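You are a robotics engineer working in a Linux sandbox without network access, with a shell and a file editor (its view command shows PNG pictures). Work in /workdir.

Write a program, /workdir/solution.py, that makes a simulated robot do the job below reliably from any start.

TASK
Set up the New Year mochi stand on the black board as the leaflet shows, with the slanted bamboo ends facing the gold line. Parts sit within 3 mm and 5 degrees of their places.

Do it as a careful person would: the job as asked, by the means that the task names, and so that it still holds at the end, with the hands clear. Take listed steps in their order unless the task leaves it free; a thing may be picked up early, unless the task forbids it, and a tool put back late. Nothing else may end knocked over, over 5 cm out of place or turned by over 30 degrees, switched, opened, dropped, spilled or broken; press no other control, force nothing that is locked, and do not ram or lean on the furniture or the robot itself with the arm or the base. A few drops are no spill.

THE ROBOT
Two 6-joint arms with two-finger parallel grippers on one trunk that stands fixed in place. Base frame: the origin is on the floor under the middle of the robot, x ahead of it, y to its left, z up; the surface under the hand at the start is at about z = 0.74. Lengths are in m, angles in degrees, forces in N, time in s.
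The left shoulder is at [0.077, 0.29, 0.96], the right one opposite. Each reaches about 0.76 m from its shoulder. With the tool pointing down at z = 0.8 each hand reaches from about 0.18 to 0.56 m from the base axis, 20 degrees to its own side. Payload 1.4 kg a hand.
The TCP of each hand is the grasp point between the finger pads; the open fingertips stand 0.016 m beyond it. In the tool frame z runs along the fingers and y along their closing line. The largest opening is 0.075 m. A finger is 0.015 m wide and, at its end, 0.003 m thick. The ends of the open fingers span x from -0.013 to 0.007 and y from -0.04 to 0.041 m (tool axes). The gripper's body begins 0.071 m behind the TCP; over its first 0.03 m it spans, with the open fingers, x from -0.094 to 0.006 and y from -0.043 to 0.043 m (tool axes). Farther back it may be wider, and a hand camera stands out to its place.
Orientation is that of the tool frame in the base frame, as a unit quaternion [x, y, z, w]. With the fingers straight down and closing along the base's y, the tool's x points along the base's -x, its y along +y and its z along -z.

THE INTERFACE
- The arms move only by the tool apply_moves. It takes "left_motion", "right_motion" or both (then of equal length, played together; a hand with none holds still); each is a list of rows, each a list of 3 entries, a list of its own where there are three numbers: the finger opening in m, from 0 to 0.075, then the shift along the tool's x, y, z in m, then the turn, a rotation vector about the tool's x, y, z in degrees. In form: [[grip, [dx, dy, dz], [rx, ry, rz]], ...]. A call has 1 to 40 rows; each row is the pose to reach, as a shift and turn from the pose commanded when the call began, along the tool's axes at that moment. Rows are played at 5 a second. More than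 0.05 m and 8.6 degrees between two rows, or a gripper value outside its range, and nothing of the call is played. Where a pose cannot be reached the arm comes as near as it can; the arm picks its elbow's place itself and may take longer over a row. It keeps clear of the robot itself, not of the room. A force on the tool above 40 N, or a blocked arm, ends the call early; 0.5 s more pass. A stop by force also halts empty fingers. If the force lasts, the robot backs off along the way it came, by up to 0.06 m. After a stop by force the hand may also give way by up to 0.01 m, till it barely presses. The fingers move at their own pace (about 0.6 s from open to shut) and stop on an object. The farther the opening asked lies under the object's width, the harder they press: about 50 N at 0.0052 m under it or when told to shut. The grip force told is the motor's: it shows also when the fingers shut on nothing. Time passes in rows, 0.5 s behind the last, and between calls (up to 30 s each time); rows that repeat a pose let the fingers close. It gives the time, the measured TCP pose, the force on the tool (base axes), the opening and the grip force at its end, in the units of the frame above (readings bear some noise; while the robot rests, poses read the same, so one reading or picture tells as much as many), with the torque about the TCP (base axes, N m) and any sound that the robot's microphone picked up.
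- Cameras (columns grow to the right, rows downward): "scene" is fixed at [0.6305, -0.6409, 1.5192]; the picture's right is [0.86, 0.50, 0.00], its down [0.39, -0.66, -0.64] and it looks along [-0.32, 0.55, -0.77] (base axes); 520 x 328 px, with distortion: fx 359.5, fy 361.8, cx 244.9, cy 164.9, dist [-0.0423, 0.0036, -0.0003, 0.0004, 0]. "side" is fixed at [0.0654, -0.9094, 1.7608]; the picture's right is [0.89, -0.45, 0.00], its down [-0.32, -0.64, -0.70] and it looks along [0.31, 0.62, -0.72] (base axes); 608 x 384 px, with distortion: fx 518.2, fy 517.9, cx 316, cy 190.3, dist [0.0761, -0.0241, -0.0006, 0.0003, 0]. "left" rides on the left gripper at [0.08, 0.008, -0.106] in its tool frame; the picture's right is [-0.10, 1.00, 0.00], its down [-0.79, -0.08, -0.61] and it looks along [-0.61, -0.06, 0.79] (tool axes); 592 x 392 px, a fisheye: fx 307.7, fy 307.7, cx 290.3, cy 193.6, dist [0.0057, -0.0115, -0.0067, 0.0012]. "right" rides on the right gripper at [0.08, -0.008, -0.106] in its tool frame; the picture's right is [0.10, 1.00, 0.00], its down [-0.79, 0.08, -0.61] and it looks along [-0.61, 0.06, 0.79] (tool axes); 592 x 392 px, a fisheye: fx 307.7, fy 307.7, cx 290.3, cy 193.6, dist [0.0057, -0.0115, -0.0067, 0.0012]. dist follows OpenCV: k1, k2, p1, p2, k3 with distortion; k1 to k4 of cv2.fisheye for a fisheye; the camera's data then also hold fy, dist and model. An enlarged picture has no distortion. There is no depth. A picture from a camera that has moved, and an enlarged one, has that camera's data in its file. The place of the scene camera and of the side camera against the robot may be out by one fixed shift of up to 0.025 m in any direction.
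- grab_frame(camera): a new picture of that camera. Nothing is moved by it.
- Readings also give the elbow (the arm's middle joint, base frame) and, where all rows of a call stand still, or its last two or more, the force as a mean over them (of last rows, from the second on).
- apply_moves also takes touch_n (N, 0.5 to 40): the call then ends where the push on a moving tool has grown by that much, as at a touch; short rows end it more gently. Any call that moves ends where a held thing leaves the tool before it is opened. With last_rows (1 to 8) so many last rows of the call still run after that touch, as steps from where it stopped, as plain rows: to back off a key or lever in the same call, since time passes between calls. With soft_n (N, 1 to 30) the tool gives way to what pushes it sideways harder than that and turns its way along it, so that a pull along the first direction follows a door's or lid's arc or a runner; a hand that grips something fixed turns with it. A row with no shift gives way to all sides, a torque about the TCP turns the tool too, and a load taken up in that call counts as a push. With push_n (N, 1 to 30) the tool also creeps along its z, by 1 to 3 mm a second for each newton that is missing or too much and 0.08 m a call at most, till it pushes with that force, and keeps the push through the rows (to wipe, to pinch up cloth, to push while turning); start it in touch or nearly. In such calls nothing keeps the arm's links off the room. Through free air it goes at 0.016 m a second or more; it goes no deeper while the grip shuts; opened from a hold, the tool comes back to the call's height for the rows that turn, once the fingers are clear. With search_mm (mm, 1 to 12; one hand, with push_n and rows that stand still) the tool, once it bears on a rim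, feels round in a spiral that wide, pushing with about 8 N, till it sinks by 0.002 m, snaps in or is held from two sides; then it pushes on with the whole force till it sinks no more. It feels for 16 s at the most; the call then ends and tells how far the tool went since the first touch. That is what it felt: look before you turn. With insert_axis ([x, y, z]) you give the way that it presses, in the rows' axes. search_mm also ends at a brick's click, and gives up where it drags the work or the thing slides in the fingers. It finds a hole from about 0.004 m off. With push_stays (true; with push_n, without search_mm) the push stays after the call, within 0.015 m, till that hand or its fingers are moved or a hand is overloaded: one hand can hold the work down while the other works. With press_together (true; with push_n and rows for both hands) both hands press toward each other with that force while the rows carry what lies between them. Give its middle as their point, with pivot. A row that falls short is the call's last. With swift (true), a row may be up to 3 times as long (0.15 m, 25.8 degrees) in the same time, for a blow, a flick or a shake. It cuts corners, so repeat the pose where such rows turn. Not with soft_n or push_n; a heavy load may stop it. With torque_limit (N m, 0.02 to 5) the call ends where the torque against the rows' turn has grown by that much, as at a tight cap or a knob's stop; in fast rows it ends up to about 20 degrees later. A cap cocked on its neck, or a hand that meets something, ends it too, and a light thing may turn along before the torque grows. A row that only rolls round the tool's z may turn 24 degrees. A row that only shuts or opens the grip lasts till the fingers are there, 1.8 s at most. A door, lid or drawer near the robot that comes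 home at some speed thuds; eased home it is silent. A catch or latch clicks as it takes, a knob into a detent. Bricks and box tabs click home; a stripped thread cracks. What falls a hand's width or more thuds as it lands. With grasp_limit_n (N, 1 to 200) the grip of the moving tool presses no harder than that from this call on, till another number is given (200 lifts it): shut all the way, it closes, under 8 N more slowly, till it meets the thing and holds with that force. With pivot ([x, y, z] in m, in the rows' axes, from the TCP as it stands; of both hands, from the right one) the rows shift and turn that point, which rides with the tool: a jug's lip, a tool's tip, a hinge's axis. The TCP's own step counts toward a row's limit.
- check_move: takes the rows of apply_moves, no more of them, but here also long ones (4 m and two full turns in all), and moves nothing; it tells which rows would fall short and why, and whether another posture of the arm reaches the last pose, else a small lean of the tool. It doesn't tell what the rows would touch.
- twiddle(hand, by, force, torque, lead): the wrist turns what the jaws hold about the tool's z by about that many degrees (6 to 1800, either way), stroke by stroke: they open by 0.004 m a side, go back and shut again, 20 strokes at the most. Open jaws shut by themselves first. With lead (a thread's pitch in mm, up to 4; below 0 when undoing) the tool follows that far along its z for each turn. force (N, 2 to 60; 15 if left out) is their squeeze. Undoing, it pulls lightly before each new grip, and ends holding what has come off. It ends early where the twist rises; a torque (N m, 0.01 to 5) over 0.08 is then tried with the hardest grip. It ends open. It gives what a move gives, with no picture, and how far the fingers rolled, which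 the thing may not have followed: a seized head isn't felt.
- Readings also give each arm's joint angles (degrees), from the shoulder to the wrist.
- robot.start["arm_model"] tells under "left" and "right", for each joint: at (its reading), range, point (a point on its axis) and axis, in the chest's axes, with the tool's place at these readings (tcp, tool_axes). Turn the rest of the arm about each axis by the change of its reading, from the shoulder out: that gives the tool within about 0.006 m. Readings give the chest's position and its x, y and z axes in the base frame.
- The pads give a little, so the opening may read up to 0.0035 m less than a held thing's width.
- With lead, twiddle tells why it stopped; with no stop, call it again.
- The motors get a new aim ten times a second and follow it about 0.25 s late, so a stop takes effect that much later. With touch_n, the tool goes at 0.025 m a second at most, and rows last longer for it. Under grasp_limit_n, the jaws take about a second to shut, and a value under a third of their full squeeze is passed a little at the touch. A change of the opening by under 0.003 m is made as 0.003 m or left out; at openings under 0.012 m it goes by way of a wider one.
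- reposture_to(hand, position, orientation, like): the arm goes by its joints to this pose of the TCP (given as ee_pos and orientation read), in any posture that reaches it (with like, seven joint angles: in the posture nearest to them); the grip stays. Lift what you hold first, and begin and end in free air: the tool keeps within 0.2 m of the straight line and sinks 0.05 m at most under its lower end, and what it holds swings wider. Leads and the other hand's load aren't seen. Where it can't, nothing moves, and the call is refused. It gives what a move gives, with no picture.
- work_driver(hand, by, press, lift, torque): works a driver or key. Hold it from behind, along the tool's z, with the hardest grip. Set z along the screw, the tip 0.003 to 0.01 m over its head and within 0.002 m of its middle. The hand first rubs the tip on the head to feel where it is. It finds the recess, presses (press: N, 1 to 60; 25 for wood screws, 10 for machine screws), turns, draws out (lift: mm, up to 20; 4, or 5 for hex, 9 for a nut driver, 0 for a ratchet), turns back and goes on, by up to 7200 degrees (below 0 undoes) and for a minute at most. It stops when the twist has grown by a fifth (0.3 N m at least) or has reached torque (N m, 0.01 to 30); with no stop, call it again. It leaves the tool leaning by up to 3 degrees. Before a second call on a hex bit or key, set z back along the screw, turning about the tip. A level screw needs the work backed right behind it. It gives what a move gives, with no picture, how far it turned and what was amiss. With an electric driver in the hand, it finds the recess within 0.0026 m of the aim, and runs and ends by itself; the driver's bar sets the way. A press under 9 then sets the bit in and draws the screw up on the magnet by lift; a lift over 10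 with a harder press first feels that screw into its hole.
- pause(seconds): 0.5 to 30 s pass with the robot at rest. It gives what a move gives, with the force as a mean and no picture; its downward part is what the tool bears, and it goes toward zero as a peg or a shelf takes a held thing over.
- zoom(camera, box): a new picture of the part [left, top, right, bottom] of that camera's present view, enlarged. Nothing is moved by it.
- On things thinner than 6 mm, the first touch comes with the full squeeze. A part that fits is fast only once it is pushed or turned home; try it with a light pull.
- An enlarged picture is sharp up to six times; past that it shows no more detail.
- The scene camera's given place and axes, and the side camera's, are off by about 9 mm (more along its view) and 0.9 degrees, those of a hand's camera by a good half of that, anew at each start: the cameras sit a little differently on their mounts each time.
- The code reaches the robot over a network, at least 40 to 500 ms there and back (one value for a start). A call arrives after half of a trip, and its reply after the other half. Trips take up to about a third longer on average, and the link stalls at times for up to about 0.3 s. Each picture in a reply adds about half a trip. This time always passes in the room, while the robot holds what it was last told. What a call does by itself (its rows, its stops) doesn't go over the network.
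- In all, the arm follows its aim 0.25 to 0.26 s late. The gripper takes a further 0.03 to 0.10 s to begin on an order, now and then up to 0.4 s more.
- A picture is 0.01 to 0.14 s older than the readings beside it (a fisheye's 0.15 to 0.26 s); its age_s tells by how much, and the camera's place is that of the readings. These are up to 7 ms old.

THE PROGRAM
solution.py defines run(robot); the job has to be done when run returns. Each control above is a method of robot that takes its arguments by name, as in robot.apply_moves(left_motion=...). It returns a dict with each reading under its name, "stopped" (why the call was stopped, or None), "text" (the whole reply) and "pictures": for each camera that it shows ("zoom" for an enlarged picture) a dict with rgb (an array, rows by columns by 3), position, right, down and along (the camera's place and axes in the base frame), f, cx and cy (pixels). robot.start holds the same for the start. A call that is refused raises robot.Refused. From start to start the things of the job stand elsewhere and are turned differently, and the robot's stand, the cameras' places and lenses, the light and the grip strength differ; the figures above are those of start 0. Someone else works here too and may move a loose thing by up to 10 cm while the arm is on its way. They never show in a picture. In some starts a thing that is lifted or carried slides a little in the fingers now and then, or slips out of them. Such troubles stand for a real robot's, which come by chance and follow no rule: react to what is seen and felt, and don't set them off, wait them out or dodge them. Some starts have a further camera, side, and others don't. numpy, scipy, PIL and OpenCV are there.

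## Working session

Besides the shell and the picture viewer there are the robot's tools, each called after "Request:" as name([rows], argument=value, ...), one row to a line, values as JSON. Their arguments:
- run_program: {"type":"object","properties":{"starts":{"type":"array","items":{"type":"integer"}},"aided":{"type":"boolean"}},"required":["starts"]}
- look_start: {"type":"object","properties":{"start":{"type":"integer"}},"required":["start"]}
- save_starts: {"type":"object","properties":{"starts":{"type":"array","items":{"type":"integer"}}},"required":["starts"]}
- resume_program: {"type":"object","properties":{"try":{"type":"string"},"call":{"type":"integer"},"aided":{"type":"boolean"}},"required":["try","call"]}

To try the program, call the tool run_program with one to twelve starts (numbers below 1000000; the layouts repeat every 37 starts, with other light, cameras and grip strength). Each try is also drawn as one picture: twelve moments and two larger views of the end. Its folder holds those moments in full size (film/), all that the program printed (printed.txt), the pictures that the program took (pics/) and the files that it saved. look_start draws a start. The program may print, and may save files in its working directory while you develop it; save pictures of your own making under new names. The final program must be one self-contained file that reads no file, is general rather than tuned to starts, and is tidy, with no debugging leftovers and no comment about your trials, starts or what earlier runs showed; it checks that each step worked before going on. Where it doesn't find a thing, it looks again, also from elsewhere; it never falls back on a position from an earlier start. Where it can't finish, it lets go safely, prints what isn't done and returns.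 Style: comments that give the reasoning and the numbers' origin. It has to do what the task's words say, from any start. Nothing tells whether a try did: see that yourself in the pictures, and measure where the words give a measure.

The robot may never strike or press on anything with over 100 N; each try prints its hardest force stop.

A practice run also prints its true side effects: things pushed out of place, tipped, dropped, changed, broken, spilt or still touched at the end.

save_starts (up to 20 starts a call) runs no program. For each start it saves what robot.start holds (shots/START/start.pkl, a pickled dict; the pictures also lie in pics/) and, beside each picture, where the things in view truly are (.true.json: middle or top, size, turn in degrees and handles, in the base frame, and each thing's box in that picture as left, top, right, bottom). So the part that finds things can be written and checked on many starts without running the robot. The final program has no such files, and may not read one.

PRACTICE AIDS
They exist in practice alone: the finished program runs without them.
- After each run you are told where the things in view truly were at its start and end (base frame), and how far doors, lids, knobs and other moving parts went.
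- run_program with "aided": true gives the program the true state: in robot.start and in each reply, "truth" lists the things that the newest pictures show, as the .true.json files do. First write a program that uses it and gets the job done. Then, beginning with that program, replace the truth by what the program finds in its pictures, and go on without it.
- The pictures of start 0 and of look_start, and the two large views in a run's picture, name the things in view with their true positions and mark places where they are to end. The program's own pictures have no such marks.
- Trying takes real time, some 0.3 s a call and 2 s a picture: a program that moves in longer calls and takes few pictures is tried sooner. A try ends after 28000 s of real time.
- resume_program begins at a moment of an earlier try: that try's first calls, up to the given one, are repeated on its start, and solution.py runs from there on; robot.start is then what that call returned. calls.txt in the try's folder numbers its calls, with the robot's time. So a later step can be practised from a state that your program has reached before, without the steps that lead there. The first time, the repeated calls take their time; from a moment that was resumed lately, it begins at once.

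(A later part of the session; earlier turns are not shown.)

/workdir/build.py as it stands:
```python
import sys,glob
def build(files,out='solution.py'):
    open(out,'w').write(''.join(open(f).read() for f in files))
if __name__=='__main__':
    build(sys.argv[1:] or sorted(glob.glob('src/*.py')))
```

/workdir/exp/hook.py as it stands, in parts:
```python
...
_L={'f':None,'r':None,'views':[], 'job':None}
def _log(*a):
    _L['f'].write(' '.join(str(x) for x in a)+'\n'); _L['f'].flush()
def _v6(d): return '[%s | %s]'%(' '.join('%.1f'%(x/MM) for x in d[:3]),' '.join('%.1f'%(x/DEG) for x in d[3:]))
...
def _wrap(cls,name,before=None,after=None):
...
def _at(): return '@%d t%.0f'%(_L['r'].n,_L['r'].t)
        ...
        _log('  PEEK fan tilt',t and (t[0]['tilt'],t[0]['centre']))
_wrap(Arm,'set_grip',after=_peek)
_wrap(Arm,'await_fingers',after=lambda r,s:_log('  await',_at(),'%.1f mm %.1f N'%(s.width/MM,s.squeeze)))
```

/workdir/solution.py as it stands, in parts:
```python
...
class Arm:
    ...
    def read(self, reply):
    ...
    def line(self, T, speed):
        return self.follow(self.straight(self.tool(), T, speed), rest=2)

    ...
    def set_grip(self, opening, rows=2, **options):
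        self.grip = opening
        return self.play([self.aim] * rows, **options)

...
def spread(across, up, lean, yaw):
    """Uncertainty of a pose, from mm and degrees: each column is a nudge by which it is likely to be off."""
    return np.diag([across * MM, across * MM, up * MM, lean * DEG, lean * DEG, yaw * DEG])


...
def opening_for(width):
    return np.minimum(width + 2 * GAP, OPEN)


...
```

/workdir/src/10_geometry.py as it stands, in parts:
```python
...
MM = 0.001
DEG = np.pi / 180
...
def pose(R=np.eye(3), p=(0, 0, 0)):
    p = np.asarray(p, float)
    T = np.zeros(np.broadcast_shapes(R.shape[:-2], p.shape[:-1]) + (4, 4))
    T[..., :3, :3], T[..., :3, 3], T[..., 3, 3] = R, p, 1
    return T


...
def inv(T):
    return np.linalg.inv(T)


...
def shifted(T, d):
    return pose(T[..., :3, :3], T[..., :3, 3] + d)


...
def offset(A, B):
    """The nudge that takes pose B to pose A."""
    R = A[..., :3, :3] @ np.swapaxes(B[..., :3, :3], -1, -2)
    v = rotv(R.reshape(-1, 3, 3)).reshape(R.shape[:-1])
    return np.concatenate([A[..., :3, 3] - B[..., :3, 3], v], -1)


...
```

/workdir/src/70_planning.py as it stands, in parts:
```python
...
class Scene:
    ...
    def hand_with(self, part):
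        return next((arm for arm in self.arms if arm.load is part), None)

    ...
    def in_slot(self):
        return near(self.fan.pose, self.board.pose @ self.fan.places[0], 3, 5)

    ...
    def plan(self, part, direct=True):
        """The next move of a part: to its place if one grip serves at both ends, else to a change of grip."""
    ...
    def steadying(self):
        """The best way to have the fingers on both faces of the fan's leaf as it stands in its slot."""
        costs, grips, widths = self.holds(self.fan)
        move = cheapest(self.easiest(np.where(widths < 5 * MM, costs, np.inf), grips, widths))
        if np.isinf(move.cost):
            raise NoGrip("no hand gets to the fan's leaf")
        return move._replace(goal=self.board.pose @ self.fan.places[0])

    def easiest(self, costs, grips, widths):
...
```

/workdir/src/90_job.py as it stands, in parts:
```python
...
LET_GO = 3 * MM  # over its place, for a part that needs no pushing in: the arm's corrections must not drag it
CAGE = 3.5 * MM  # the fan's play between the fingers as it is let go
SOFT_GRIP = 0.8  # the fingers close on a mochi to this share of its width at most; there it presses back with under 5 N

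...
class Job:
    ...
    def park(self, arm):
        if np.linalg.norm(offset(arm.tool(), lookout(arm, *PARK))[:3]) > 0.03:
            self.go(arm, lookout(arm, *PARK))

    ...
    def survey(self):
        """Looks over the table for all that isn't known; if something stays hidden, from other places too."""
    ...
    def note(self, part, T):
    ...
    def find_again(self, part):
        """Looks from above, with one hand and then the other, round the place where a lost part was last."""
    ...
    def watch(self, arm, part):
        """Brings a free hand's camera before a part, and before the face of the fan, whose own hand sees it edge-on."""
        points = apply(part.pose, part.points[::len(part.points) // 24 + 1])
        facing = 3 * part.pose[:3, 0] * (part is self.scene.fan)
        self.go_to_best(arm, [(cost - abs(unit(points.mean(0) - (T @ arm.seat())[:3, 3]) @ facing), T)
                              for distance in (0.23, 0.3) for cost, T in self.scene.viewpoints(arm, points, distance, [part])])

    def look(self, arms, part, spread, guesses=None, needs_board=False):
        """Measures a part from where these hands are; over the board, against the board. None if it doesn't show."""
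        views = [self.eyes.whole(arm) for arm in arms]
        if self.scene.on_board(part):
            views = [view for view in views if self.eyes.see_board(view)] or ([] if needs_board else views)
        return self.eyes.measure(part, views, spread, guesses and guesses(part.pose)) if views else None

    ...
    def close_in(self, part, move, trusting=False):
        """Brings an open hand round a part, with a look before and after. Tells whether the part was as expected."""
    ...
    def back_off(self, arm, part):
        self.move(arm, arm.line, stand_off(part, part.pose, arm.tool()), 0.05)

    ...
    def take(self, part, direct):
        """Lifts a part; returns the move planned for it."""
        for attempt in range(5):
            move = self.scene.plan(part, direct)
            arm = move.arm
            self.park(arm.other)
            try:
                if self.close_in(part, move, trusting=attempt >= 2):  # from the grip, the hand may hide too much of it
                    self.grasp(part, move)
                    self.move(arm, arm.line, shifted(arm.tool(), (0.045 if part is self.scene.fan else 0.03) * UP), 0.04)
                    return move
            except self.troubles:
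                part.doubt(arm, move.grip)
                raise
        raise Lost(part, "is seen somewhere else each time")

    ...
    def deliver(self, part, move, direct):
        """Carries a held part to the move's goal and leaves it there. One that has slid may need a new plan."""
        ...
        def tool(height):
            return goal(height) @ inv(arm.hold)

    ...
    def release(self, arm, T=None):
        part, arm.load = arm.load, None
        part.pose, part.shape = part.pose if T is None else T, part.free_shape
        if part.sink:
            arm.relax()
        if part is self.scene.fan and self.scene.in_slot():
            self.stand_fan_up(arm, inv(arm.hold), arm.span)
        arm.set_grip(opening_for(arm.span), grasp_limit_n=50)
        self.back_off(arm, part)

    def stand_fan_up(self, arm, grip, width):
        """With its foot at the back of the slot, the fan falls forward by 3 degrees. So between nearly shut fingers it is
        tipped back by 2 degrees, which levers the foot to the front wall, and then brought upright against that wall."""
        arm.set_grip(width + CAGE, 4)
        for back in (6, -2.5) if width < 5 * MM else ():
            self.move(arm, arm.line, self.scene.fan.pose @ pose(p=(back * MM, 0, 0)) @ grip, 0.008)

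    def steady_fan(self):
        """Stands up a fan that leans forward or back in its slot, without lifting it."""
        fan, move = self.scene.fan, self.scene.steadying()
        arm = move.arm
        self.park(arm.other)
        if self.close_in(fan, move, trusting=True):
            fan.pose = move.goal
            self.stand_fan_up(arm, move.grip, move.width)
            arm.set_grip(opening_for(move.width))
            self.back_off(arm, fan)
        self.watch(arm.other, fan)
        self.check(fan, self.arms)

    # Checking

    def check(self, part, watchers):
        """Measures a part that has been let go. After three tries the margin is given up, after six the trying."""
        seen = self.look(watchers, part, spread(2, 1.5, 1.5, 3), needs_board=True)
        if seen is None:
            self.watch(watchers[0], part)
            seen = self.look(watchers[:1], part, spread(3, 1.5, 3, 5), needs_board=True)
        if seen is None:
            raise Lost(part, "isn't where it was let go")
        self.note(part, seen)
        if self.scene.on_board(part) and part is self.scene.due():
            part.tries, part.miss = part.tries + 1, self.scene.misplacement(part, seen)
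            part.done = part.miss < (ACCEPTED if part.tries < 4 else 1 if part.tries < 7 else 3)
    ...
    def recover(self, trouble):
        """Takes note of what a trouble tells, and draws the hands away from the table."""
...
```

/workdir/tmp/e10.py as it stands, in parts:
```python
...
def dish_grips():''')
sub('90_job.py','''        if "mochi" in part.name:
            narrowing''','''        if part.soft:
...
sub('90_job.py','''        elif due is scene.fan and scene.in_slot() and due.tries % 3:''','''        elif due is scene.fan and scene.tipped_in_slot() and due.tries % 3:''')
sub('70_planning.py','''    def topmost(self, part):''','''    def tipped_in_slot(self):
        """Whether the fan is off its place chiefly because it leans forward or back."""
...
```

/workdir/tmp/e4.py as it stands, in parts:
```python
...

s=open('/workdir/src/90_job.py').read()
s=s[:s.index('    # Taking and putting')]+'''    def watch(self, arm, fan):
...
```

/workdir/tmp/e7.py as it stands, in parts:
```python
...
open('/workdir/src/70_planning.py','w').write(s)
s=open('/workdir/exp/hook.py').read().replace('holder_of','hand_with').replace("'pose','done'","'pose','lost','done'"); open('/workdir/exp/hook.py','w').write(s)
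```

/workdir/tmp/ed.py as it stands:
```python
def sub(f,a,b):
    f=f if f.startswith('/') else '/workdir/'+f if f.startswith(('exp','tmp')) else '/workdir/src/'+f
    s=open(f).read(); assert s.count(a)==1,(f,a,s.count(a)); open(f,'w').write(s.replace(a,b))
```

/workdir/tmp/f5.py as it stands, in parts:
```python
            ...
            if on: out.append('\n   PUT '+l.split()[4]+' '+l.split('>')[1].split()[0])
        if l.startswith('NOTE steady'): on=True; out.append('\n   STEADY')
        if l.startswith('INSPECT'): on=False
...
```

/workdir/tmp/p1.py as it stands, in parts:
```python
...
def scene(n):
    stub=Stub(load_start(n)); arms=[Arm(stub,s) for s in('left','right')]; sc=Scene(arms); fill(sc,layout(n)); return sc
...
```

```bash
cd /workdir && cat src/80_eyes.py; grep -n -i "fan" src/50_shapes.py
```

```text
# ---------------------------------------------------------------- looking

BOARD_Z = TABLE_Z + 0.022
BENCH = (0.22, -0.62), (0.82, 0.62)  # corners of the stretch of table where the job's things may be
GOOD = 0.6  # right fits have a quality of 0.7 to 1, wrong ones seldom over 0.5


class HandView(View):
    """A hand camera's picture, kept with the arm's readings so that it can be placed anew after a calibration."""

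    def __init__(self, picture, arm):
        super().__init__(picture, None)
        self.arm, self.q, self.lag, self.opening = arm, arm.q, arm.aim - arm.q, arm.width
        self.other_arm = arm_bodies(arm.other, arm.other.joints(), arm.other.width, [LINK_RADIUS] * 3)

    def tool(self):
        return self.arm.tool(self.q + self.arm.slack(self.q, self.lag, self.arm.errors))


class Eyes:
    """Finds the things in the hand cameras' pictures. The fixed cameras are too far off and miss parts of the table."""

    def __init__(self, robot, scene):
        self.robot, self.scene = robot, scene
        self.calibration = Calibration(scene.arms)

    def update(self, views):
        """Places the views, and what may hide things in them, by what is now known."""
        for view in views:
            view.camera = view.tool() @ view.arm.seat()
            view.screens = [(None, *body, 2 * MM) for body in hand_bodies(view.tool(), view.opening)[:-1]]
            view.screens += [(thing.shape, thing.pose, thing.shape.solids, 1.5 * MM) for thing in self.scene.things()]
            view.screens += [(None, *body, 5 * MM) for body in view.other_arm]
        return views

    def whole(self, arm):
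        return self.update([HandView(self.robot.grab_frame(camera=arm.side)["pictures"][arm.side], arm)])[0]

    def close_up(self, view, points):
        """An enlarged picture round these points; it shows finer detail than the whole one."""
        uv, size = view.project(points), np.array(view.rgb.shape[1::-1])
        half = min(max(0.6 * np.ptp(uv, axis=0).max(), 50), size[1] / 2 - 1)
        middle = np.clip((uv.min(0) + uv.max(0)) / 2, half, size - half)
        reply = self.robot.zoom(camera=view.arm.side, box=[int(c) for c in (*(middle - half), *(middle + half))])
        return self.update([HandView(reply["pictures"]["zoom"], view.arm)])[0]

    def calibrate(self, views):
        """From the first pictures: each camera's seat on its hand, the board's place and the arms' errors."""
        board = self.scene.board
        for arm in self.scene.arms:
            own = [view for view in views if view.arm is arm]
            for view in own:
                view.camera, view.screens = arm.seat(), []
            found = climb(own, fingers_shape(), np.eye(4), spread(5, 5, 0.5, 0.5))
            if found.quality > GOOD and not arm.load:
                self.calibration.tips[arm] = apply(inv(arm.seat()) @ found.pose, FINGERTIPS)
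        # At first a camera's direction is off by up to 7 degrees, so each view is searched by itself.
        for rough in True, False:
            self.calibration.records, seen = {arm: [] for arm in self.scene.arms}, []
            for view in self.update(views):
                if rough:
                    spots = self.spots(view, board.patch, BOARD_Z + board.patch.height * MM)
                    guesses = [standing(x, y, BOARD_Z, yaw * DEG) for yaw in (0, -15, 15, -30, 30) for x, y, _ in spots]
                for T in guesses if rough else [board.pose]:
                    found = climb([view], board.shape, T, spread(10, 12, 3.5, 3.5) if rough else spread(3, 3, 1, 1))
                    if found.quality > 0.8 and found.count > 150:
                        self.calibration.add(view, found)
                        seen.append(found.pose)
                        break
            if not all(self.calibration.records.values()):
                return False
            board.pose = self.calibration.solve(standing(*seen[0][:2, 3], BOARD_Z, yaw_of(seen[0])))
        return True

    @staticmethod
    def spots(view, patch, level):
        P = patches(view, patch, level)
        return P[np.all((P[:, :2] > BENCH[0]) & (P[:, :2] < BENCH[1]), 1)]

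    def find_leaflet(self, views, last_look):
        """It stands behind the board, 0.2 to 0.3 m from the red block. It matters only as something to keep off,
        so if it doesn't show even at the last look, the hands keep off the nearest of these places."""
        leaflet, board = self.scene.leaflet, self.scene.board
        fits = [climb(self.update(views), leaflet.shape, board.pose @ standing(0.24, y, TABLE_Z - BOARD_Z), spread(25, 3, 1, 5))
                for y in (0, -0.07, 0.07)]
        found = max(fits, key=lambda f: f.quality)
        if found.quality > 0.45:
            leaflet.pose = standing(*found.pose[:2, 3], TABLE_Z, yaw_of(found.pose))
        elif last_look:
            leaflet.pose = board.pose @ standing(0.2, 0, TABLE_Z - BOARD_Z)

    def leads(self, part, view, last):
        """Stacks of poses worth trying for a part, one for each patch of its colour. At first it stands on the table,
        the fan facing the robot in its holder. A lost one may lie in any way, on the board or on the stack too; and as
        its patch may not stand out there, a grid round the place where it was last, and its own places, are tried as well."""
        scene, is_fan = self.scene, part is self.scene.fan
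        stacks = [IN_HOLDER @ pose(turn(2, np.arange(-60, 61, 30) * DEG)) if is_fan else part.rests(0)]
        levels, others = [TABLE_Z], scene.bodies([part, scene.holder] if is_fan else [part])
        if part.lost:
            stacks += [part.rests(lean) for lean in part.leans]
            levels += [BOARD_Z + other.places[0, 2, 3] for other in scene.parts[:5]]
        for rests, level in itertools.product(stacks, levels):
            feet = self.spots(view, part.patch, level + apply(rests[0], part.patch.height * MM * UP)[2])
            if last is not None and rests is stacks[0]:
                feet = np.vstack([feet, last + np.mgrid[-2:3, -2:3, :1].reshape(3, -1).T * 0.015])
            for x, y, _ in feet:
                below, above = distances(np.array([[(x, y, level + z)] for z in (-2 * MM, 12 * MM)]), 0, others).min(1)
                if below < 6 * MM < above and (last is None or np.hypot(x - last[0], y - last[1]) < 0.2):
                    yield standing(x, y, level) @ rests
        if part.lost:
            yield from (T @ part.rests(0) for T in scene.free_places(part)[::part.turns])

    def find(self, part, views, last=None):
        """The best fit of a part to any lead in these views, or None."""
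        tries = [(np.linalg.norm(guesses[0, :3, 3] - view.eye), view, guesses)
                 for view in self.update(views) for guesses in self.leads(part, view, last)]
        best, merit = None, GOOD - 0.25
        for distance, view, guesses in sorted(tries, key=lambda attempt: attempt[0]):
            handicap = 0.3 * distance  # far off, even a wrong shape comes within a pixel
            if 0.95 - handicap > merit:
                lean, pivot = 7 if part.lost else 0.7, pose(p=apply(guesses[0], part.patch.height * MM * UP))
                fits = [fit([view], part.shape, T, spread_about(T, pivot, (6, 6, 1.5), (lean, lean, 12))) for T in guesses]
                T = max(fits, key=sureness).pose
                found = fit([view], part.shape, T, spread_about(T, pivot, (4, 4, 1), (lean / 2, lean / 2, 8)))
                if sureness(found) - handicap > merit:
                    best, merit = found, sureness(found) - handicap
        return best

    def see_board(self, view):
        """Learns from the board in this view and makes the arm's pose agree with it. Tells whether the board showed.
        The pedestal and the dish hide much of it, so once they sit in their places their own edges count with it."""
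        arm, board = view.arm, self.scene.board
        riders = [(part.shape, inv(board.pose) @ part.pose) for part in self.scene.parts[:2] if part.done]
        found = climb([view], board.shape, board.pose, spread(3, 3, 0.7, 0.7), riders)
        if found.quality < GOOD or found.count < 60:
            return False
        if riders:  # they sit only within a millimetre of where they are thought to be, so the board has the last word
            alone = fit([view], board.shape, found.pose, spread(1, 1, 0.3, 0.3))
            found = alone if alone.quality > 0.7 and alone.count > 100 else found
        in_camera = inv(view.camera) @ found.pose
        if found.quality > 0.8 and found.count > 200:
            self.calibration.add(view, found)
            change = self.calibration.solve(board.pose) @ inv(board.pose)
            for thing in self.scene.things():
                thing.pose = change @ thing.pose
        arm.drift = np.eye(4)
        arm.drift = board.pose @ inv(view.tool() @ arm.seat() @ in_camera)
        self.update([view])
        return True

    def measure(self, part, views, spread, guesses=None):
        """Fits a part near its known pose, or the best of some guesses, in enlarged pictures. None if it isn't there."""
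        guesses = [part.pose] if guesses is None else guesses
        closes = [self.close_up(view, np.vstack([apply(T, part.box) for T in guesses])) for view in views]
        riders = [(self.scene.holder.shape, inv(IN_HOLDER))] if part is self.scene.fan and self.scene.in_holder() else []
        fits = [climb(closes, part.shape, T, spread, riders) for T in guesses]
        found = fit(closes, part.shape, max(fits, key=sureness).pose, spread / 2, riders)
        return part.alike(found.pose, part.pose) if found.quality > GOOD - 0.1 else None


def sureness(found):
    """A fit's quality, less an allowance for chance where only a part of the thing shows."""
    return found.quality - 0.4 * (1 - found.share)
92:FAN_HUB = np.array([0, 0, 108.3])
95:def fan_shape():
98:    rim = FAN_HUB + 52 * np.c_[0 * angles, np.sin(angles), np.cos(angles)]
99:    leaf = Solid(MM * np.vstack([np.vstack([rim, FAN_HUB]) + [x, 0, 0] for x in (1.5, -1.5)]))
101:    marks = [stroke(0.7 * FAN_HUB + 0.3 * rim[i] + [x, 0, 0], rim[i] + [x, 0, 0],
107:IN_HOLDER, HOLDER_DEPTH = standing(0, 0, 7 * MM), 27 * MM  # the fan's pose in its stone holder, and how deep that is
186:def fan_grips():
192:            grips.append((pinch(FAN_HUB + turn(0, way * spoke * DEG) @ (0, 0, radius), 90 * way, tilt, depth), 3))
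196:def flat_fan_grips():
271:            Part("fan", fan_shape(), Patch(IS_RED, 122, (700, 5500)), [(66, 0, -16.2)], 1, 17, 50,
272:                 fan_grips(), [90], flat_fan_grips()),
```

```bash
cd /workdir && cp -r src bak/src_ctx11 && export PYTHONPATH=$PYTHONPATH:/workdir/tmp && cat tmp/ed.py && grep -n "def nudged" -A8 src/10_geometry.py && grep -n "def opening_for" -A4 src/*.py && python3 - <<'E'
from ed import sub
s=open('src/90_job.py').read()
a=s.index("    def stand_fan_up(self"); b=s.index("    # Checking")
new='''    def steady_fan(self):
        """The slot lets the fan lean forward or back by 3 degrees, which takes its middle 4 mm off; within a degree of
        upright it stands on its foot. A finger pushes it there in short steps, with a look before each."""
        fan, move = self.scene.fan, self.scene.steadying()
        arm, side = move.arm, np.sign(fan.pose[2, 0])
        self.park(arm.other)
        reached = self.close_in(fan, move, trusting=True)
        self.watch(arm.other, fan)
        if reached:
            arm.set_grip(move.width + 7 * MM)
            for _ in range(6):
                lean = side * fan.pose[2, 0]
                if lean < 0.5 * DEG:
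                    break
                step = side * min(lean, 1.3 * DEG) * move.grip[2, 3] * fan.pose[:3, 0]
                self.move(arm, arm.line, shifted(arm.tool(), step), 0.005)
                seen = self.look(self.arms, fan, spread(1, 1, 1.5, 1), needs_board=True)
                if seen is None:
                    break
                self.note(fan, seen)
            arm.set_grip(opening_for(move.width))
            self.move(arm, arm.line, fan.pose @ move.grip, 0.01)
            self.back_off(arm, fan)
        self.check(fan, self.arms)

'''
open('src/90_job.py','w').write(s[:a]+new+s[b:])
sub('90_job.py','''        if part is self.scene.fan and self.scene.in_slot():
            self.stand_fan_up(arm, inv(arm.hold), arm.span)
''','')
sub('90_job.py','''CAGE = 3.5 * MM  # the fan's play between the fingers as it is let go
''','')
sub('70_planning.py','''        return move._replace(goal=self.board.pose @ self.fan.places[0])
''','''        return move
''')
E
cat > exp/x7.py <<'E'

def _work(job):
    sc=job.scene; job.survey(); sc.due=lambda:sc.fan; fan=sc.fan
    def attempt(f):
        try: f()
        except job.troubles as t:
            with contextlib.suppress(*job.troubles): job.recover(t)
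    def cycle():
        held=sc.hand_with(fan)
        if fan.lost and fan.pose is not None and not held: job.find_again(fan)
        if fan.pose is None: return
        job.deliver(fan,sc.plan(fan,True) if held else job.take(fan,True),True)
    def spoil(way):
        _log('NOTE spoil'); move=sc.steadying(); arm=move.arm; job.park(arm.other)
        if job.close_in(fan,move,True):
            T=arm.tool(); U=sc.board.pose@fan.places[0]@move.grip
            arm.line(shifted(U,(way*0.0135,0,0)),0.01); arm.line(shifted(U,(way*0.005,0,0)),0.01); job.back_off(arm,fan)
        job.watch(arm.other,fan); job.check(fan,job.arms)
    for i in range(4):
        attempt(cycle)
        if fan.pose is None: break
        if sc.in_slot():
            if abs(fan.pose[2,0])<1.2*DEG: attempt(lambda:spoil((-1)**i))
            attempt(job.steady_fan)
    return ['experiment']
Job.work=_work
_wrap(Arm,'line',after=lambda r,s,T,v:v==0.005 and _log('  step',_at(),_v6(offset(s.tool(),T))))
_wrap(Job,'note',after=lambda r,s,p,T:p is s.scene.fan and s.scene.in_slot() and _log('  LEAN %.1f %.1f'%(-T[2,0]/DEG,T[2,1]/DEG),[(t['tilt'],np.round((np.array(t['centre'])[:2]-_L['B'][:2,3])/MM-(66,0)).tolist()) for t in _L['r'].truth or [] if t['name']=='paper fan' and 'B' in _L]))
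E
python3 - <<'E'
s=open('/workdir/exp/hook.py').read()
s=s.replace("_wrap(Arm,'set_grip',after=_peek)\n","")
open('/workdir/exp/hook.py','w').write(s)
E
python3 build.py src/*.py exp/hook.py exp/x7.py && python3 -c "import ast;ast.parse(open('solution.py').read())"
```

```text
def sub(f,a,b):
    f=f if f.startswith('/') else '/workdir/'+f if f.startswith(('exp','tmp')) else '/workdir/src/'+f
    s=open(f).read(); assert s.count(a)==1,(f,a,s.count(a)); open(f,'w').write(s.replace(a,b))
94:def nudged(T, d):
95-    """T moved by d[:3] and turned about its own origin by d[3:], both in the outer frame's axes."""
96-    return pose(rotm(d[..., 3:]) @ T[..., :3, :3], T[..., :3, 3] + d[..., :3])
97-
98-
99-def offset(A, B):
100-    """The nudge that takes pose B to pose A."""
101-    R = A[..., :3, :3] @ np.swapaxes(B[..., :3, :3], -1, -2)
102-    v = rotv(R.reshape(-1, 3, 3)).reshape(R.shape[:-1])
src/50_shapes.py:158:def opening_for(width):
src/50_shapes.py-159-    return np.minimum(width + 2 * GAP, OPEN)
src/50_shapes.py-160-
src/50_shapes.py-161-
src/50_shapes.py-162-def pinch(point, heading, tilt, depth, floor=0):
```

Request:
run_program(starts=[37,38,44,47,48,49], aided=true)

```text
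start 37: the program ran to its end; ended at 563 s after 368 calls; force stops 0; side effects: none; picture: runs/032_start37/film.png
truly, at the start (base frame, m): wooden pedestal middle [0.487, 0.238, 0.764], turned 9.0 degrees; offering dish middle [0.378, 0.134, 0.753], turned -95.0 degrees; large round mochi middle [0.344, -0.281, 0.751], turned -64.0 degrees; small round mochi middle [0.45, -0.319, 0.749], turned 103.0 degrees; little orange middle [0.328, -0.056, 0.752], turned 90.0 degrees; paper fan middle [0.547, -0.341, 0.827], turned -122.0 degrees; bamboo posy middle [0.321, 0.301, 0.791], turned -132.0 degrees; bamboo posy middle [0.347, -0.435, 0.791], turned -126.0 degrees; lacquer board middle [0.458, -0.095, 0.756], turned -90.0 degrees
truly, at the end (base frame, m): wooden pedestal middle [0.487, 0.238, 0.764], turned 9.0 degrees; offering dish middle [0.378, 0.134, 0.753], turned -95.0 degrees; large round mochi middle [0.344, -0.281, 0.751], turned -64.0 degrees; small round mochi middle [0.45, -0.319, 0.749], turned 103.0 degrees; little orange middle [0.328, -0.056, 0.752], turned 90.0 degrees; paper fan middle [0.518, -0.095, 0.825], turned -89.0 degrees; bamboo posy middle [0.321, 0.301, 0.791], turned -132.0 degrees; bamboo posy middle [0.347, -0.435, 0.791], turned -126.0 degrees; lacquer board middle [0.458, -0.095, 0.756], turned -90.0 degrees; mochi stand leaflet middle [0.727, -0.188, 0.873], turned -87.0 degrees; stone holder middle [0.548, -0.342, 0.757], turned -123.0 degrees
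experiment

start 38: the program ran to its end; ended at 627 s after 359 calls; force stops 0; side effects: none; picture: runs/032_start38/film.png
truly, at the start (base frame, m): wooden pedestal middle [0.379, 0.03, 0.764], turned 28.0 degrees; offering dish middle [0.535, 0.331, 0.753], turned 95.0 degrees; large round mochi middle [0.506, -0.322, 0.751], turned -127.0 degrees; small round mochi middle [0.472, -0.138, 0.749], turned -167.0 degrees; little orange middle [0.35, 0.127, 0.752], turned 64.0 degrees; paper fan middle [0.583, -0.207, 0.827], turned -90.0 degrees; bamboo posy middle [0.408, 0.388, 0.791], turned 28.0 degrees; bamboo posy middle [0.377, -0.094, 0.791], turned -167.0 degrees; teacup lid middle [0.37, -0.59, 0.755], turned 90.0 degrees; lacquer board middle [0.508, 0.055, 0.756], turned -90.0 degrees; blue teacup middle [0.34, -0.7, 0.773], turned 90.0 degrees; wooden saucer middle [0.47, -0.68, 0.748], turned 90.0 degrees
truly, at the end (base frame, m): wooden pedestal middle [0.379, 0.03, 0.764], turned 28.0 degrees; offering dish middle [0.535, 0.331, 0.753], turned 95.0 degrees; large round mochi middle [0.506, -0.322, 0.751], turned -127.0 degrees; small round mochi middle [0.472, -0.138, 0.749], turned -167.0 degrees; little orange middle [0.35, 0.127, 0.752], turned 64.0 degrees; paper fan middle [0.564, 0.055, 0.825], turned -90.0 degrees; bamboo posy middle [0.408, 0.388, 0.791], turned 28.0 degrees; bamboo posy middle [0.377, -0.094, 0.791], turned -167.0 degrees; lacquer board middle [0.508, 0.055, 0.756], turned -90.0 degrees; mochi stand leaflet middle [0.766, 0.028, 0.873], turned -92.0 degrees; stone holder middle [0.584, -0.207, 0.757], turned -89.0 degrees
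experiment

start 44: the program ran to its end; ended at 627 s after 348 calls; force stops 0; side effects: none; picture: runs/032_start44/film.png
truly, at the start (base frame, m): wooden pedestal middle [0.448, 0.345, 0.764], turned -73.0 degrees; offering dish middle [0.338, 0.34, 0.753], turned -81.0 degrees; large round mochi middle [0.412, -0.438, 0.751], turned 53.0 degrees; small round mochi middle [0.325, -0.284, 0.749], turned -18.0 degrees; little orange middle [0.338, -0.167, 0.752], turned 81.0 degrees; paper fan middle [0.547, -0.241, 0.827], turned -110.0 degrees; bamboo posy middle [0.316, 0.003, 0.791], turned 118.0 degrees; bamboo posy middle [0.342, -0.071, 0.791], turned -13.0 degrees; lacquer board middle [0.458, -0.045, 0.756], turned -90.0 degrees; stone holder middle [0.548, -0.241, 0.757], turned -110.0 degrees; mochi stand leaflet middle [0.673, 0.043, 0.873], turned -82.0 degrees
truly, at the end (base frame, m): wooden pedestal middle [0.448, 0.345, 0.764], turned -73.0 degrees; offering dish middle [0.338, 0.34, 0.753], turned -81.0 degrees; large round mochi middle [0.412, -0.438, 0.751], turned 53.0 degrees; small round mochi middle [0.325, -0.284, 0.749], turned -18.0 degrees; little orange middle [0.338, -0.167, 0.752], turned 81.0 degrees; paper fan middle [0.521, -0.045, 0.825], turned -88.0 degrees; bamboo posy middle [0.316, 0.003, 0.791], turned 118.0 degrees; bamboo posy middle [0.342, -0.071, 0.791], turned -13.0 degrees; lacquer board middle [0.458, -0.045, 0.756], turned -90.0 degrees; mochi stand leaflet middle [0.673, 0.043, 0.873], turned -82.0 degrees; stone holder middle [0.549, -0.241, 0.757], turned -110.0 degrees
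experiment

start 47: the program ran to its end; ended at 638 s after 379 calls; force stops 0; side effects: none; picture: runs/032_start47/film.png
truly, at the start (base frame, m): wooden pedestal middle [0.385, 0.189, 0.764], turned -107.0 degrees; offering dish middle [0.505, 0.368, 0.753], turned -80.0 degrees; large round mochi middle [0.397, -0.375, 0.751], turned -114.0 degrees; small round mochi middle [0.294, -0.103, 0.749], turned 179.0 degrees; little orange middle [0.509, -0.292, 0.752], turned -86.0 degrees; paper fan middle [0.588, -0.319, 0.827], turned -114.0 degrees; bamboo posy middle [0.361, 0.274, 0.791], turned 72.0 degrees; bamboo posy middle [0.32, -0.208, 0.791], turned -25.0 degrees; lacquer board middle [0.458, -0.045, 0.756], turned -90.0 degrees; mochi stand leaflet middle [0.696, 0.019, 0.873], turned -86.0 degrees; stone holder middle [0.589, -0.32, 0.757], turned -114.0 degrees
truly, at the end (base frame, m): wooden pedestal middle [0.385, 0.189, 0.764], turned -107.0 degrees; offering dish middle [0.505, 0.368, 0.753], turned -80.0 degrees; large round mochi middle [0.397, -0.375, 0.751], turned -114.0 degrees; small round mochi middle [0.294, -0.103, 0.749], turned 179.0 degrees; little orange middle [0.509, -0.292, 0.752], turned -86.0 degrees; paper fan middle [0.521, -0.045, 0.825], turned -89.0 degrees; bamboo posy middle [0.361, 0.274, 0.791], turned 72.0 degrees; bamboo posy middle [0.32, -0.208, 0.791], turned -25.0 degrees; lacquer board middle [0.458, -0.045, 0.756], turned -90.0 degrees; mochi stand leaflet middle [0.696, 0.019, 0.873], turned -86.0 degrees; stone holder middle [0.589, -0.32, 0.757], turned -113.0 degrees
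experiment

start 48: the program ran to its end; ended at 721 s after 412 calls; force stops 0; side effects: none; picture: runs/032_start48/film.png
truly, at the start (base frame, m): wooden pedestal middle [0.371, 0.409, 0.764], turned -151.0 degrees; offering dish middle [0.452, 0.243, 0.753], turned -99.0 degrees; large round mochi middle [0.449, -0.217, 0.751], turned -18.0 degrees; small round mochi middle [0.533, -0.242, 0.749], turned 176.0 degrees; little orange middle [0.475, -0.37, 0.752], turned -43.0 degrees; paper fan middle [0.638, -0.27, 0.827], turned -95.0 degrees; bamboo posy middle [0.369, 0.022, 0.791], turned -75.0 degrees; bamboo posy middle [0.546, -0.368, 0.791], turned 27.0 degrees; teacup lid middle [0.37, -0.64, 0.755], turned 90.0 degrees; thumb nut middle [0.402, 0.635, 0.749], turned 90.0 degrees; blue teacup middle [0.34, -0.75, 0.773], turned 90.0 degrees; wooden pusher middle [0.492, 0.615, 0.768], turned 90.0 degrees; thumb nut middle [0.402, 0.715, 0.749], turned 90.0 degrees; wooden pusher middle [0.492, 0.7, 0.768], turned 90.0 degrees; wooden saucer middle [0.47, -0.73, 0.748], turned 90.0 degrees; wooden pusher middle [0.572, 0.665, 0.768], turned 90.0 degrees
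truly, at the end (base frame, m): wooden pedestal middle [0.371, 0.409, 0.764], turned -151.0 degrees; offering dish middle [0.452, 0.243, 0.753], turned -99.0 degrees; large round mochi middle [0.449, -0.217, 0.751], turned -18.0 degrees; small round mochi middle [0.533, -0.242, 0.749], turned 176.0 degrees; little orange middle [0.475, -0.37, 0.752], turned -43.0 degrees; paper fan middle [0.569, 0.005, 0.825], turned -90.0 degrees; bamboo posy middle [0.369, 0.022, 0.791], turned -75.0 degrees; bamboo posy middle [0.546, -0.368, 0.791], turned 27.0 degrees; mochi stand leaflet middle [0.709, 0.115, 0.873], turned -87.0 degrees; lacquer board middle [0.508, 0.005, 0.756], turned -90.0 degrees; stone holder middle [0.639, -0.271, 0.757], turned -95.0 degrees
experiment

start 49: the program ran to its end; ended at 621 s after 370 calls; force stops 0; side effects: none; picture: runs/032_start49/film.png
truly, at the start (base frame, m): wooden pedestal middle [0.359, 0.047, 0.764], turned 40.0 degrees; offering dish middle [0.554, 0.356, 0.753], turned -167.0 degrees; large round mochi middle [0.463, -0.175, 0.751], turned -19.0 degrees; small round mochi middle [0.312, -0.164, 0.749], turned 180.0 degrees; little orange middle [0.325, -0.056, 0.752], turned 128.0 degrees; paper fan middle [0.584, -0.202, 0.827], turned -83.0 degrees; bamboo posy middle [0.434, 0.392, 0.791], turned -144.0 degrees; bamboo posy middle [0.458, -0.29, 0.791], turned -165.0 degrees; lacquer board middle [0.508, 0.055, 0.756], turned -90.0 degrees; stone holder middle [0.586, -0.202, 0.757], turned -83.0 degrees
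truly, at the end (base frame, m): wooden pedestal middle [0.359, 0.047, 0.764], turned 40.0 degrees; offering dish middle [0.554, 0.356, 0.753], turned -167.0 degrees; large round mochi middle [0.463, -0.175, 0.751], turned -19.0 degrees; small round mochi middle [0.312, -0.164, 0.749], turned 180.0 degrees; little orange middle [0.325, -0.056, 0.752], turned 128.0 degrees; paper fan middle [0.569, 0.055, 0.825], turned -91.0 degrees; bamboo posy middle [0.434, 0.392, 0.791], turned -144.0 degrees; bamboo posy middle [0.458, -0.29, 0.791], turned -165.0 degrees; lacquer board middle [0.508, 0.055, 0.756], turned -90.0 degrees; mochi stand leaflet middle [0.752, 0.038, 0.873], turned -92.0 degrees; stone holder middle [0.585, -0.201, 0.757], turned -83.0 degrees
experiment
```

```bash
cd /workdir; cat > tmp/f8.py <<'E'
import glob,re,sys
for d in sorted(glob.glob('runs/%s_*'%sys.argv[1])):
    out=[]
    for l in open(d+'/log.txt'):
        if l.startswith('PLAN'): out.append('\n  PUT' if 'fan' in l else '')
        if l.startswith('NOTE'): out.append('\n     '+l.split()[1])
        if l.startswith('TROUBLE'): out.append('\n  !! '+l.strip())
        if l.startswith('  step'): out.append('>')
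        if 'SEATED' in l and len(sys.argv)>2: out.append(l.strip()[7:])
        m=re.match(r'  LEAN (\S+) (\S+) (.*)',l)
        if m:
            t=re.findall(r'-?\d+',re.sub(r'\.0','',m[3]))
            out.append('%s%s%s'%(m[1],'/'+m[2] if abs(float(m[2]))>.6 else '','(%s,%s)'%tuple(t[1:3]) if len(t)==3 else ''))
        if 'MISPLACED fan' in l: out.append('=> '+l.split()[-1])
    print(d[5:],' '.join(out))
E
python3 tmp/f8.py 032
```

```text
032_start37 
  PUT -0.1(0,0) -0.2(0,0) => 0.28 
     spoil -0.0(0,0) 0.0(0,0) 2.8(4,0) => 1.67 
     steady 3.3(4,0) 3.2(4,0) > 3.0(4,0) > 1.8(3,0) > 0.7(1,0) > -0.0(0,0) 0.0(0,0) => 0.23 
  PUT 0.1(0,0) 0.1(0,0) -0.3(0,-1) -0.3/2.2(0,-3) => 0.78 
     spoil -0.1/2.3(0,-3) -0.1/2.3(0,-3) -2.8/1.6(-4,-2) => 1.27 
     steady -3.1/1.9(-4,-2) -3.0/1.9(-4,-2) > -3.1/1.4(-4,-2) > -2.0(-2,0) > -1.0(-1,0) > 0.6(1,0) 0.6(1,0) => 0.55 
  PUT 0.5(1,0) 0.6(1,0) -0.3(0,0) -0.1(0,0) => 0.37 
     spoil -0.2(0,0) -0.2(0,0) 3.0(4,0) => 1.58 
     steady 3.2(4,0) 3.2(4,0) > 3.0(4,0) > 1.7(2,0) > 0.5(1,0) > 0.3(0,0) 1.6(2,0) => 0.90 
  PUT 1.7(2,0) 1.7(2,0) 0.1/0.8(0,-1) -0.4(0,0) => 0.29 
     spoil -0.2(0,0) -0.1(0,0) -2.8(-4,0) => 1.11 
     steady -3.0(-4,0) -2.9(-4,0) > -2.9(-4,0) > -2.0(-2,0) > 0.1(0,0) 0.2(0,0) => 0.42
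032_start38 
  PUT 
  PUT 0.5/-0.9(1,1) 3.1/-1.3(4,1) => 1.18 
     steady 3.5/-1.4(4,1) 2.7/-1.4(4,1) > 3.1/-1.1(4,1) > 2.4(3,0) > 0.8(1,0) > 0.2(-0,0) 1.7(3,0) => 1.06 
  PUT 2.2(3,0) 2.0(3,0) -0.4(-0,0) 0.3(-0,0) => 0.32 
     spoil 0.1(-0,0) -3.0(-4,0) => 1.65 
     steady -3.2(-4,0) -3.2(-4,0) > -3.3(-4,0) > -2.1(-2,0) > -1.0(-1,0) > 2.0(3,0) 
  !! TROUBLE @208 t382 the way leads out of the arm's reach 
  PUT 2.3(3,0) 2.1(3,0) -0.0(-0,0) -1.9(-3,0) => 1.04 
     steady -1.9(-3,0) -2.1(-3,0) > -1.5(-2,0) > 0.5(1,0) 0.6(1,0) => 0.57 
  PUT 0.5(1,0) 0.6(1,0) 0.2(-0,1) 2.7(3,0) => 0.85 
     steady 2.7(3,0) 2.8(3,0) > 2.8(3,0) > 1.7(2,0) > -2.5(-3,0) -3.2(-4,0) => 1.58
032_start44 
  PUT 0.1(0,0) 3.1(4,0) => 1.27 
     steady 3.2(4,0) 2.4(4,0) > 2.8(4,0) > 1.6(2,0) > -1.4(-2,0) -1.3(-2,0) => 0.92 
  PUT -1.5(-2,0) -1.5(-2,0) 0.3(0,0) 0.5(0,0) => 0.58 
     spoil 0.1(0,0) 0.1(0,0) -3.0(-4,0) => 1.53 
     steady -3.1(-4,0) -3.1(-4,0) > -3.1(-4,0) > -1.2(-1,0) > 2.3(3,0) 2.5(3,0) => 0.89 
  PUT 2.4(3,0) 2.4(3,0) -0.0(0,0) -0.0(0,0) => 0.49 
     spoil -0.2(0,0) -0.1(0,0) 3.3(4,0) => 1.24 
     steady 3.3(4,0) 2.6(4,0) > 2.8(4,0) > 2.3(3,0) > 0.9(1,0) > 0.6(1,0) > -0.4(-1,0) 2.2(2,0) => 0.71 
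  PUT 1.9(2,0) 2.0(2,0) -0.1(0,0) -0.1(0,0) => 0.46 
     spoil -0.3(0,0) -2.7(-4,0) -3.0(-4,0) => 1.52 
     steady -3.1(-4,0) -3.1(-4,0) > -2.9(-4,0) > -0.7(-1,0) > -0.7(0,0) > 0.1(0,0) 2.1(3,0) => 0.74
032_start47 
  PUT -0.1(0,0) 0.0(0,1) => 0.37 
     spoil 0.1(0,1) 0.1(0,1) 3.4(4,1) => 1.26 
     steady 3.2(4,1) 3.1(4,1) > 3.0(4,1) > 2.7(4,1) > 1.9(2,1) > 0.8(1,1) > 0.6(1,1) > -0.6(-1,1) -0.4(-1,1) => 0.36 
  PUT -0.5(-1,1) -0.4(-1,1) 0.4(1,0) 0.1(0,0) => 0.43 
     spoil 0.0(0,0) 0.0(0,0) -2.4(-3,0) => 1.32 
     steady -2.5(-3,0) -2.5(-3,0) > -1.7(-2,0) > -0.4(0,0) -1.9(-2,0) => 1.08 
  PUT -1.9(-2,0) -1.9(-2,0) 0.0(0,0) -0.0(0,0) => 0.44 
     spoil -0.1(0,0) -0.0(0,0) 3.3(4,0) => 1.26 
     steady 3.1(4,0) 3.2(4,0) > 3.1(4,0) > 3.1(4,0) > 1.9(2,0) > 0.8(1,0) > -0.6(-1,0) -0.5(-1,0) => 0.30 
  PUT -0.5(-1,0) -0.5(-1,0) 0.2(0,-1) 0.2(0,1) => 0.72 
     spoil 0.1(0,1) 0.1(0,1) -2.7(-4,0) => 1.35 
     steady -2.8(-4,0) -2.7(-4,0) > -2.6(-3,0) > -0.9(-1,0) > 2.1(3,0) 2.1(3,0) => 0.78
032_start48 
  PUT 
  PUT 0.1(-0,0) 2.5(3,0) => 1.23 
     steady 2.4(3,0) 2.4(3,0) > 2.4(3,0) > 2.0(3,0) > 0.7(1,0) > -0.0(-0,0) 0.5(-0,0) => 0.35 
  PUT -0.0(-0,0) -0.1(-0,0) 
  !! TROUBLE @201 t363 the fan won't go into its place 
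  PUT -0.4(-0,0) 0.3(-0,0) => 0.38 
     spoil 0.0(-0,0) -0.1(-0,0) 3.2(4,0) => 1.42 
     steady 2.9(4,0) 2.5(4,0) > 3.0(4,0) > 2.1(3,0) > 1.2(1,0) > 0.4(1,0) -0.6(-1,0) => 0.40 
  PUT -0.9(-1,0) -1.1(-1,0) -0.1(-0,0) -0.0(-0,0) => 0.35 
     spoil -0.1(-0,0) -0.1(-0,0) -2.8(-4,0) => 1.28 
     steady -3.1(-4,0) -3.2(-4,0) > -3.2(-4,0) > -2.9(-3,0) > -2.0(-2,0) > -0.9(-1,0) > 0.5(1,0) 0.8(1,0) => 0.37
032_start49 
  PUT 0.1(-0,0) 0.0(-0,0) => 0.09 
     spoil -0.4(-0,0) -0.2(-0,0) 2.9(4,0) => 1.03 
     steady 2.9(4,0) 3.1(4,0) > 2.8(4,0) > 1.7(2,0) > 0.8(1,0) > 0.1(-0,0) => 1.31 
  PUT -1.3(-2,0) -1.3(-2,0) 0.6/-0.8(1,0) 2.9/-3.2(4,4) => 1.82 
     steady > 2.7/-3.2(4,4) > 1.0/-3.3(1,4) > 0.2/-3.3(-0,4) -0.2/-3.1(-0,4) => 1.43 
  PUT -0.1/-2.9(-0,4) -0.1/-2.8(-0,4) 0.4/-1.1(-0,1) -0.1/-2.2(-1,3) => 1.15 
     spoil -0.2/-2.1(-1,3) -0.2/-2.0(-1,3) 3.1/-1.4(4,2) => 1.30 
     steady 3.1/-1.3(4,2) 3.1/-1.1(4,2) > 2.8/-1.3(4,2) > 1.7(2,0) > 0.3(-0,0) 0.1(-0,0) => 0.34 
  PUT 0.1(-0,0) 0.1(-0,0) 0.4/-1.0(1,1) -0.2(-0,0) => 0.25 
     spoil -0.3(-0,0) -0.3(-0,0) => 1.95 
     steady -2.8(-3,0) -2.8(-3,0) > -2.8(-3,0) > -2.9(-3,0) > -1.8(-2,0) > -0.9(-1,0) > 0.6(1,0) 0.5(1,0) => 0.26
```

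```bash
cd /workdir && for s in 38 44 47; do echo == $s; grep -E "NOTE|  step|LEAN|MISPL|TROUBLE|grip|measure" runs/032_start$s/log.txt | awk '/NOTE steady/{p=1} p{print} /MISPL/{p=0}' | grep -v measure | sed 's/\[(.*//; s/@[0-9]* t[0-9]*//' | tr -d '\n' | sed 's/NOTE steady/\n/g; s/  LEAN/ L/g; s/  */ /g'; echo; done | cut -c1-520; grep -B12 "TROUBLE" runs/032_start48/log.txt | cut -c1-150
```

```text
== 38

 L 3.5 -1.4 L 2.7 -1.4 grip 10.0 -> 9.9 mm 0.0 N step [2.1 -0.1 1.3 | 0.2 -0.3 0.0] L 3.1 -1.1 step [0.7 0.1 1.5 | 0.2 -0.4 -0.0] L 2.4 0.1 step [-0.2 -0.3 -0.2 | -0.0 0.0 -0.0] L 0.8 0.1 step [0.7 -0.1 -0.0 | -0.0 -0.0 -0.1] L 0.2 0.1 grip 17.0 -> 17.0 mm 0.0 N L 1.7 0.1 MISPLACED fan 1.06
 L -3.2 -0.1 L -3.2 0.1 grip 10.0 -> 9.3 mm 0.0 N step [-1.0 0.5 0.7 | -0.2 -0.2 -0.2] L -3.3 0.1 step [1.2 -0.1 -1.3 | -0.0 -0.2 0.0] L -2.1 0.0 step [-0.4 0.2 -0.1 | -0.0 -0.0 0.1] L -1.0 0.0 step [-0.6 -0.2 -1.7 | -0.0 0.0 -0.1] L 2.0 0.0 grip 17.0 -> 17.3 mm 0.1 NTROUBLE the way leads out of the arm's reach L 2.3 -0.0 L 2.1 0.0 grip 0.0 -> 2.1 mm 51.0 N L -0.0 0.1 grip 17.0 -> 17.1 mm 0.0 N L -1.9 0.1 MISPLACED fan 1.04
 L -1.9 0.2 L -2.1 0.3 grip 10.0 -> 9.1 mm 0.1 N step [0.2 0.7 0.8 | 0.1 -0.1 -0.2] L -1.5 0.1 step [0.0 -0.2 -1.6 | 0.0 0.1 -0.0] L 0.5 0.1 grip 17.0 -> 17.3 mm 0.0 N L 0.6 0.1 MISPLACED fan 0.57
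 L 2.7 0.2 L 2.8 0.3 grip 10.0 -> 10.1 mm 0.1 N step [0.6 0.2 2.2 | 0.1 -0.2 -0.0] L 2.8 -0.1 step [0.7 -0.1 -0.2 | 0.1 0.2 -0.0] L 1.7 -0.1 step [0.1 0.0 0.9 | 0.0 -0.1 -0.0] L -2.5 -0.1 grip 17.0 -> 17.1 mm 0.1 N L -3.2 0.1 MISPLACED fan 1.58
== 44

 L 3.2 0.1 L 2.4 -0.0 grip 10.0 -> 10.1 mm 0.1 N step [0.6 -0.3 1.0 | -0.0 0.1 0.0] L 2.8 -0.1 step [0.1 -0.2 -0.3 | -0.1 -0.0 0.1] L 1.6 0.0 step [0.1 -0.1 1.0 | 0.1 -0.2 0.0] L -1.4 0.1 grip 17.0 -> 17.2 mm 0.0 N L -1.3 0.1 MISPLACED fan 0.92
 L -3.1 0.1 L -3.1 -0.3 grip 10.0 -> 10.1 mm 0.1 N step [0.9 1.4 2.7 | 0.2 -0.5 0.4] L -3.1 0.0 step [0.9 0.4 -0.6 | 0.1 -0.1 -0.1] L -1.2 0.2 step [-0.6 0.3 0.2 | 0.0 0.1 -0.1] L 2.3 0.2 grip 17.0 -> 17.2 mm 0.1 N L 2.5 0.2 MISPLACED fan 0.89
 L 3.3 0.3 L 2.6 0.1 grip 10.0 -> 10.1 mm 0.0 N step [0.3 -0.5 -1.6 | -0.1 0.3 -0.4] L 2.8 -0.1 step [1.1 0.0 0.4 | 0.0 0.0 -0.1] L 2.3 -0.1 step [-0.4 -0.4 0.0 | 0.0 -0.3 0.1] L 0.9 0.0 step [1.1 0.5 -0.3 | -0.0 0.0 0.0] L 0.6 0.0 step [-0.5 0.1 1.3 | -0.1 0.0 0.1] L -0.4 0.0 grip 17.0 -> 17.2 mm 0.1 N L 2.2 0.1 MISPLACED fan 0.71
 L -3.1 0.3 L -3.1 0.0 grip 10.0 -> 10.1 mm 0.1 N step [1.2 0.4 2.2 | 0.0 -0.7 0.4] L -2.9 0.1 step [0.3 0.6 -0.5 | 0.1 -0.1 -0.1] L -0.7 0.3 step [-0.1 -0.3 -0.4 | -0.0 0.0 -0.1] L -0.7 0.2 step [0.3 0.0 -0.3 | -0.0 0.0 -0.0] L 0.1 0.1 grip 17.0 -> 17.2 mm 0.0 N L 2.1 0.0 MISPLACED fan 0.74
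== 47

 L 3.2 0.0 L 3.1 0.1 grip 10.0 -> 9.0 mm 0.1 N step [2.6 1.1 0.2 | 0.6 -0.3 0.6] L 3.0 0.1 step [0.5 0.3 0.9 | -0.0 -0.0 -0.0] L 2.7 0.1 step [1.2 0.3 -0.0 | -0.0 -0.1 -0.0] L 1.9 0.1 step [0.7 0.0 0.9 | -0.0 -0.1 -0.1] L 0.8 0.1 step [1.2 -0.5 -0.1 | 0.1 0.0 -0.0] L 0.6 0.1 step [-0.3 -0.8 1.7 | -0.3 -0.5 0.2] L -0.6 0.1 grip 17.0 -> 17.0 mm 0.1 N L -0.4 0.0 MISPLACED fan 0.36
 L -2.5 0.3 L -2.5 -0.1 grip 10.0 -> 10.0 mm 0.1 N step [1.2 -0.1 1.9 | 0.1 -0.4 -0.1] L -1.7 0.1 step [-0.2 -0.2 -0.1 | 0.0 0.1 -0.1] L -0.4 0.2 grip 17.0 -> 17.0 mm 0.0 N L -1.9 0.2 MISPLACED fan 1.08
 L 3.1 -0.0 L 3.2 -0.1 grip 10.0 -> 10.0 mm 0.1 N step [3.5 1.4 -0.4 | 0.3 -0.7 0.3] L 3.1 -0.0 step [1.5 -0.4 0.7 | -0.0 -0.1 -0.0] L 3.1 -0.0 step [-0.0 -0.1 1.5 | 0.0 0.0 0.0] L 1.9 0.0 step [0.7 0.1 1.0 | -0.0 -0.0 -0.0] L 0.8 -0.0 step [0.4 -0.7 0.9 | -0.3 -0.5 0.1] L -0.6 0.0 grip 17.0 -> 17.0 mm 0.0 N L -0.5 -0.0 MISPLACED fan 0.30
 L -2.8 0.2 L -2.7 -0.2 grip 10.0 -> 10.0 mm 0.1 N step [0.8 -1.0 0.3 | -0.0 -0.1 -0.2] L -2.6 0.2 step [0.4 0.1 -0.1 | -0.0 -0.0 -0.0] L -0.9 0.1 step [-0.0 -0.5 -0.1 | -0.1 -0.0 -0.0] L 2.1 0.1 grip 17.0 -> 17.0 mm 0.2 N L 2.1 0.1 MISPLACED fan 0.78
  board True q0.92 n177 seen [0.1 0.4 -0.1 | 0.1 0.0 0.0] drift [-0.0 -0.1 0.3 | -0.1 0.0 -0.1]
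  board True q0.90 n198 seen [-0.2 -0.1 0.2 | 0.0 0.0 0.0] drift [-0.4 0.7 -0.6 | 0.2 -0.4 0.1]
  measure fan @189 t338 q0.86 n349 [-0.0 -0.2 -0.3 | -0.1 0.0 -0.1] est-truth 0.6 -0.0 z0.2 yaw -1.9 lean 0.4/0
  approach @190 t344 [-1.0 -1.6 -0.5 | -0.2 0.2 -0.4]
  nudge [1.2 1.9 -4.7 | 0.7 -0.1 0.1]
  nudge [-0.6 0.4 -3.6 | 0.4 1.2 1.2]
  nudge [-0.9 0.4 -3.9 | 0.4 1.3 1.2]
  nudge [-0.6 0.4 -4.0 | 0.4 1.2 1.2]
  stir @196 t358 [2.1 -1.7 4.8 | -1.1 -1.3 -0.5]
  board True q0.85 n299 seen [-0.3 -0.2 0.4 | -0.2 0.1 -0.1] drift [0.2 0.0 -0.1 | 0.1 -0.0 0.0]
  board True q0.91 n195 seen [0.1 -0.2 -0.2 | -0.1 0.0 0.0] drift [-0.5 0.9 -0.5 | 0.3 -0.4 0.1]
  measure fan @200 t358 q0.86 n345 [-0.0 0.8 -0.3 | 0.1 -0.0 0.1] est-truth 0.1 0.0 z1.5 yaw -2.3 lean 1.6/2
TROUBLE @201 t363 the fan won't go into its place
```

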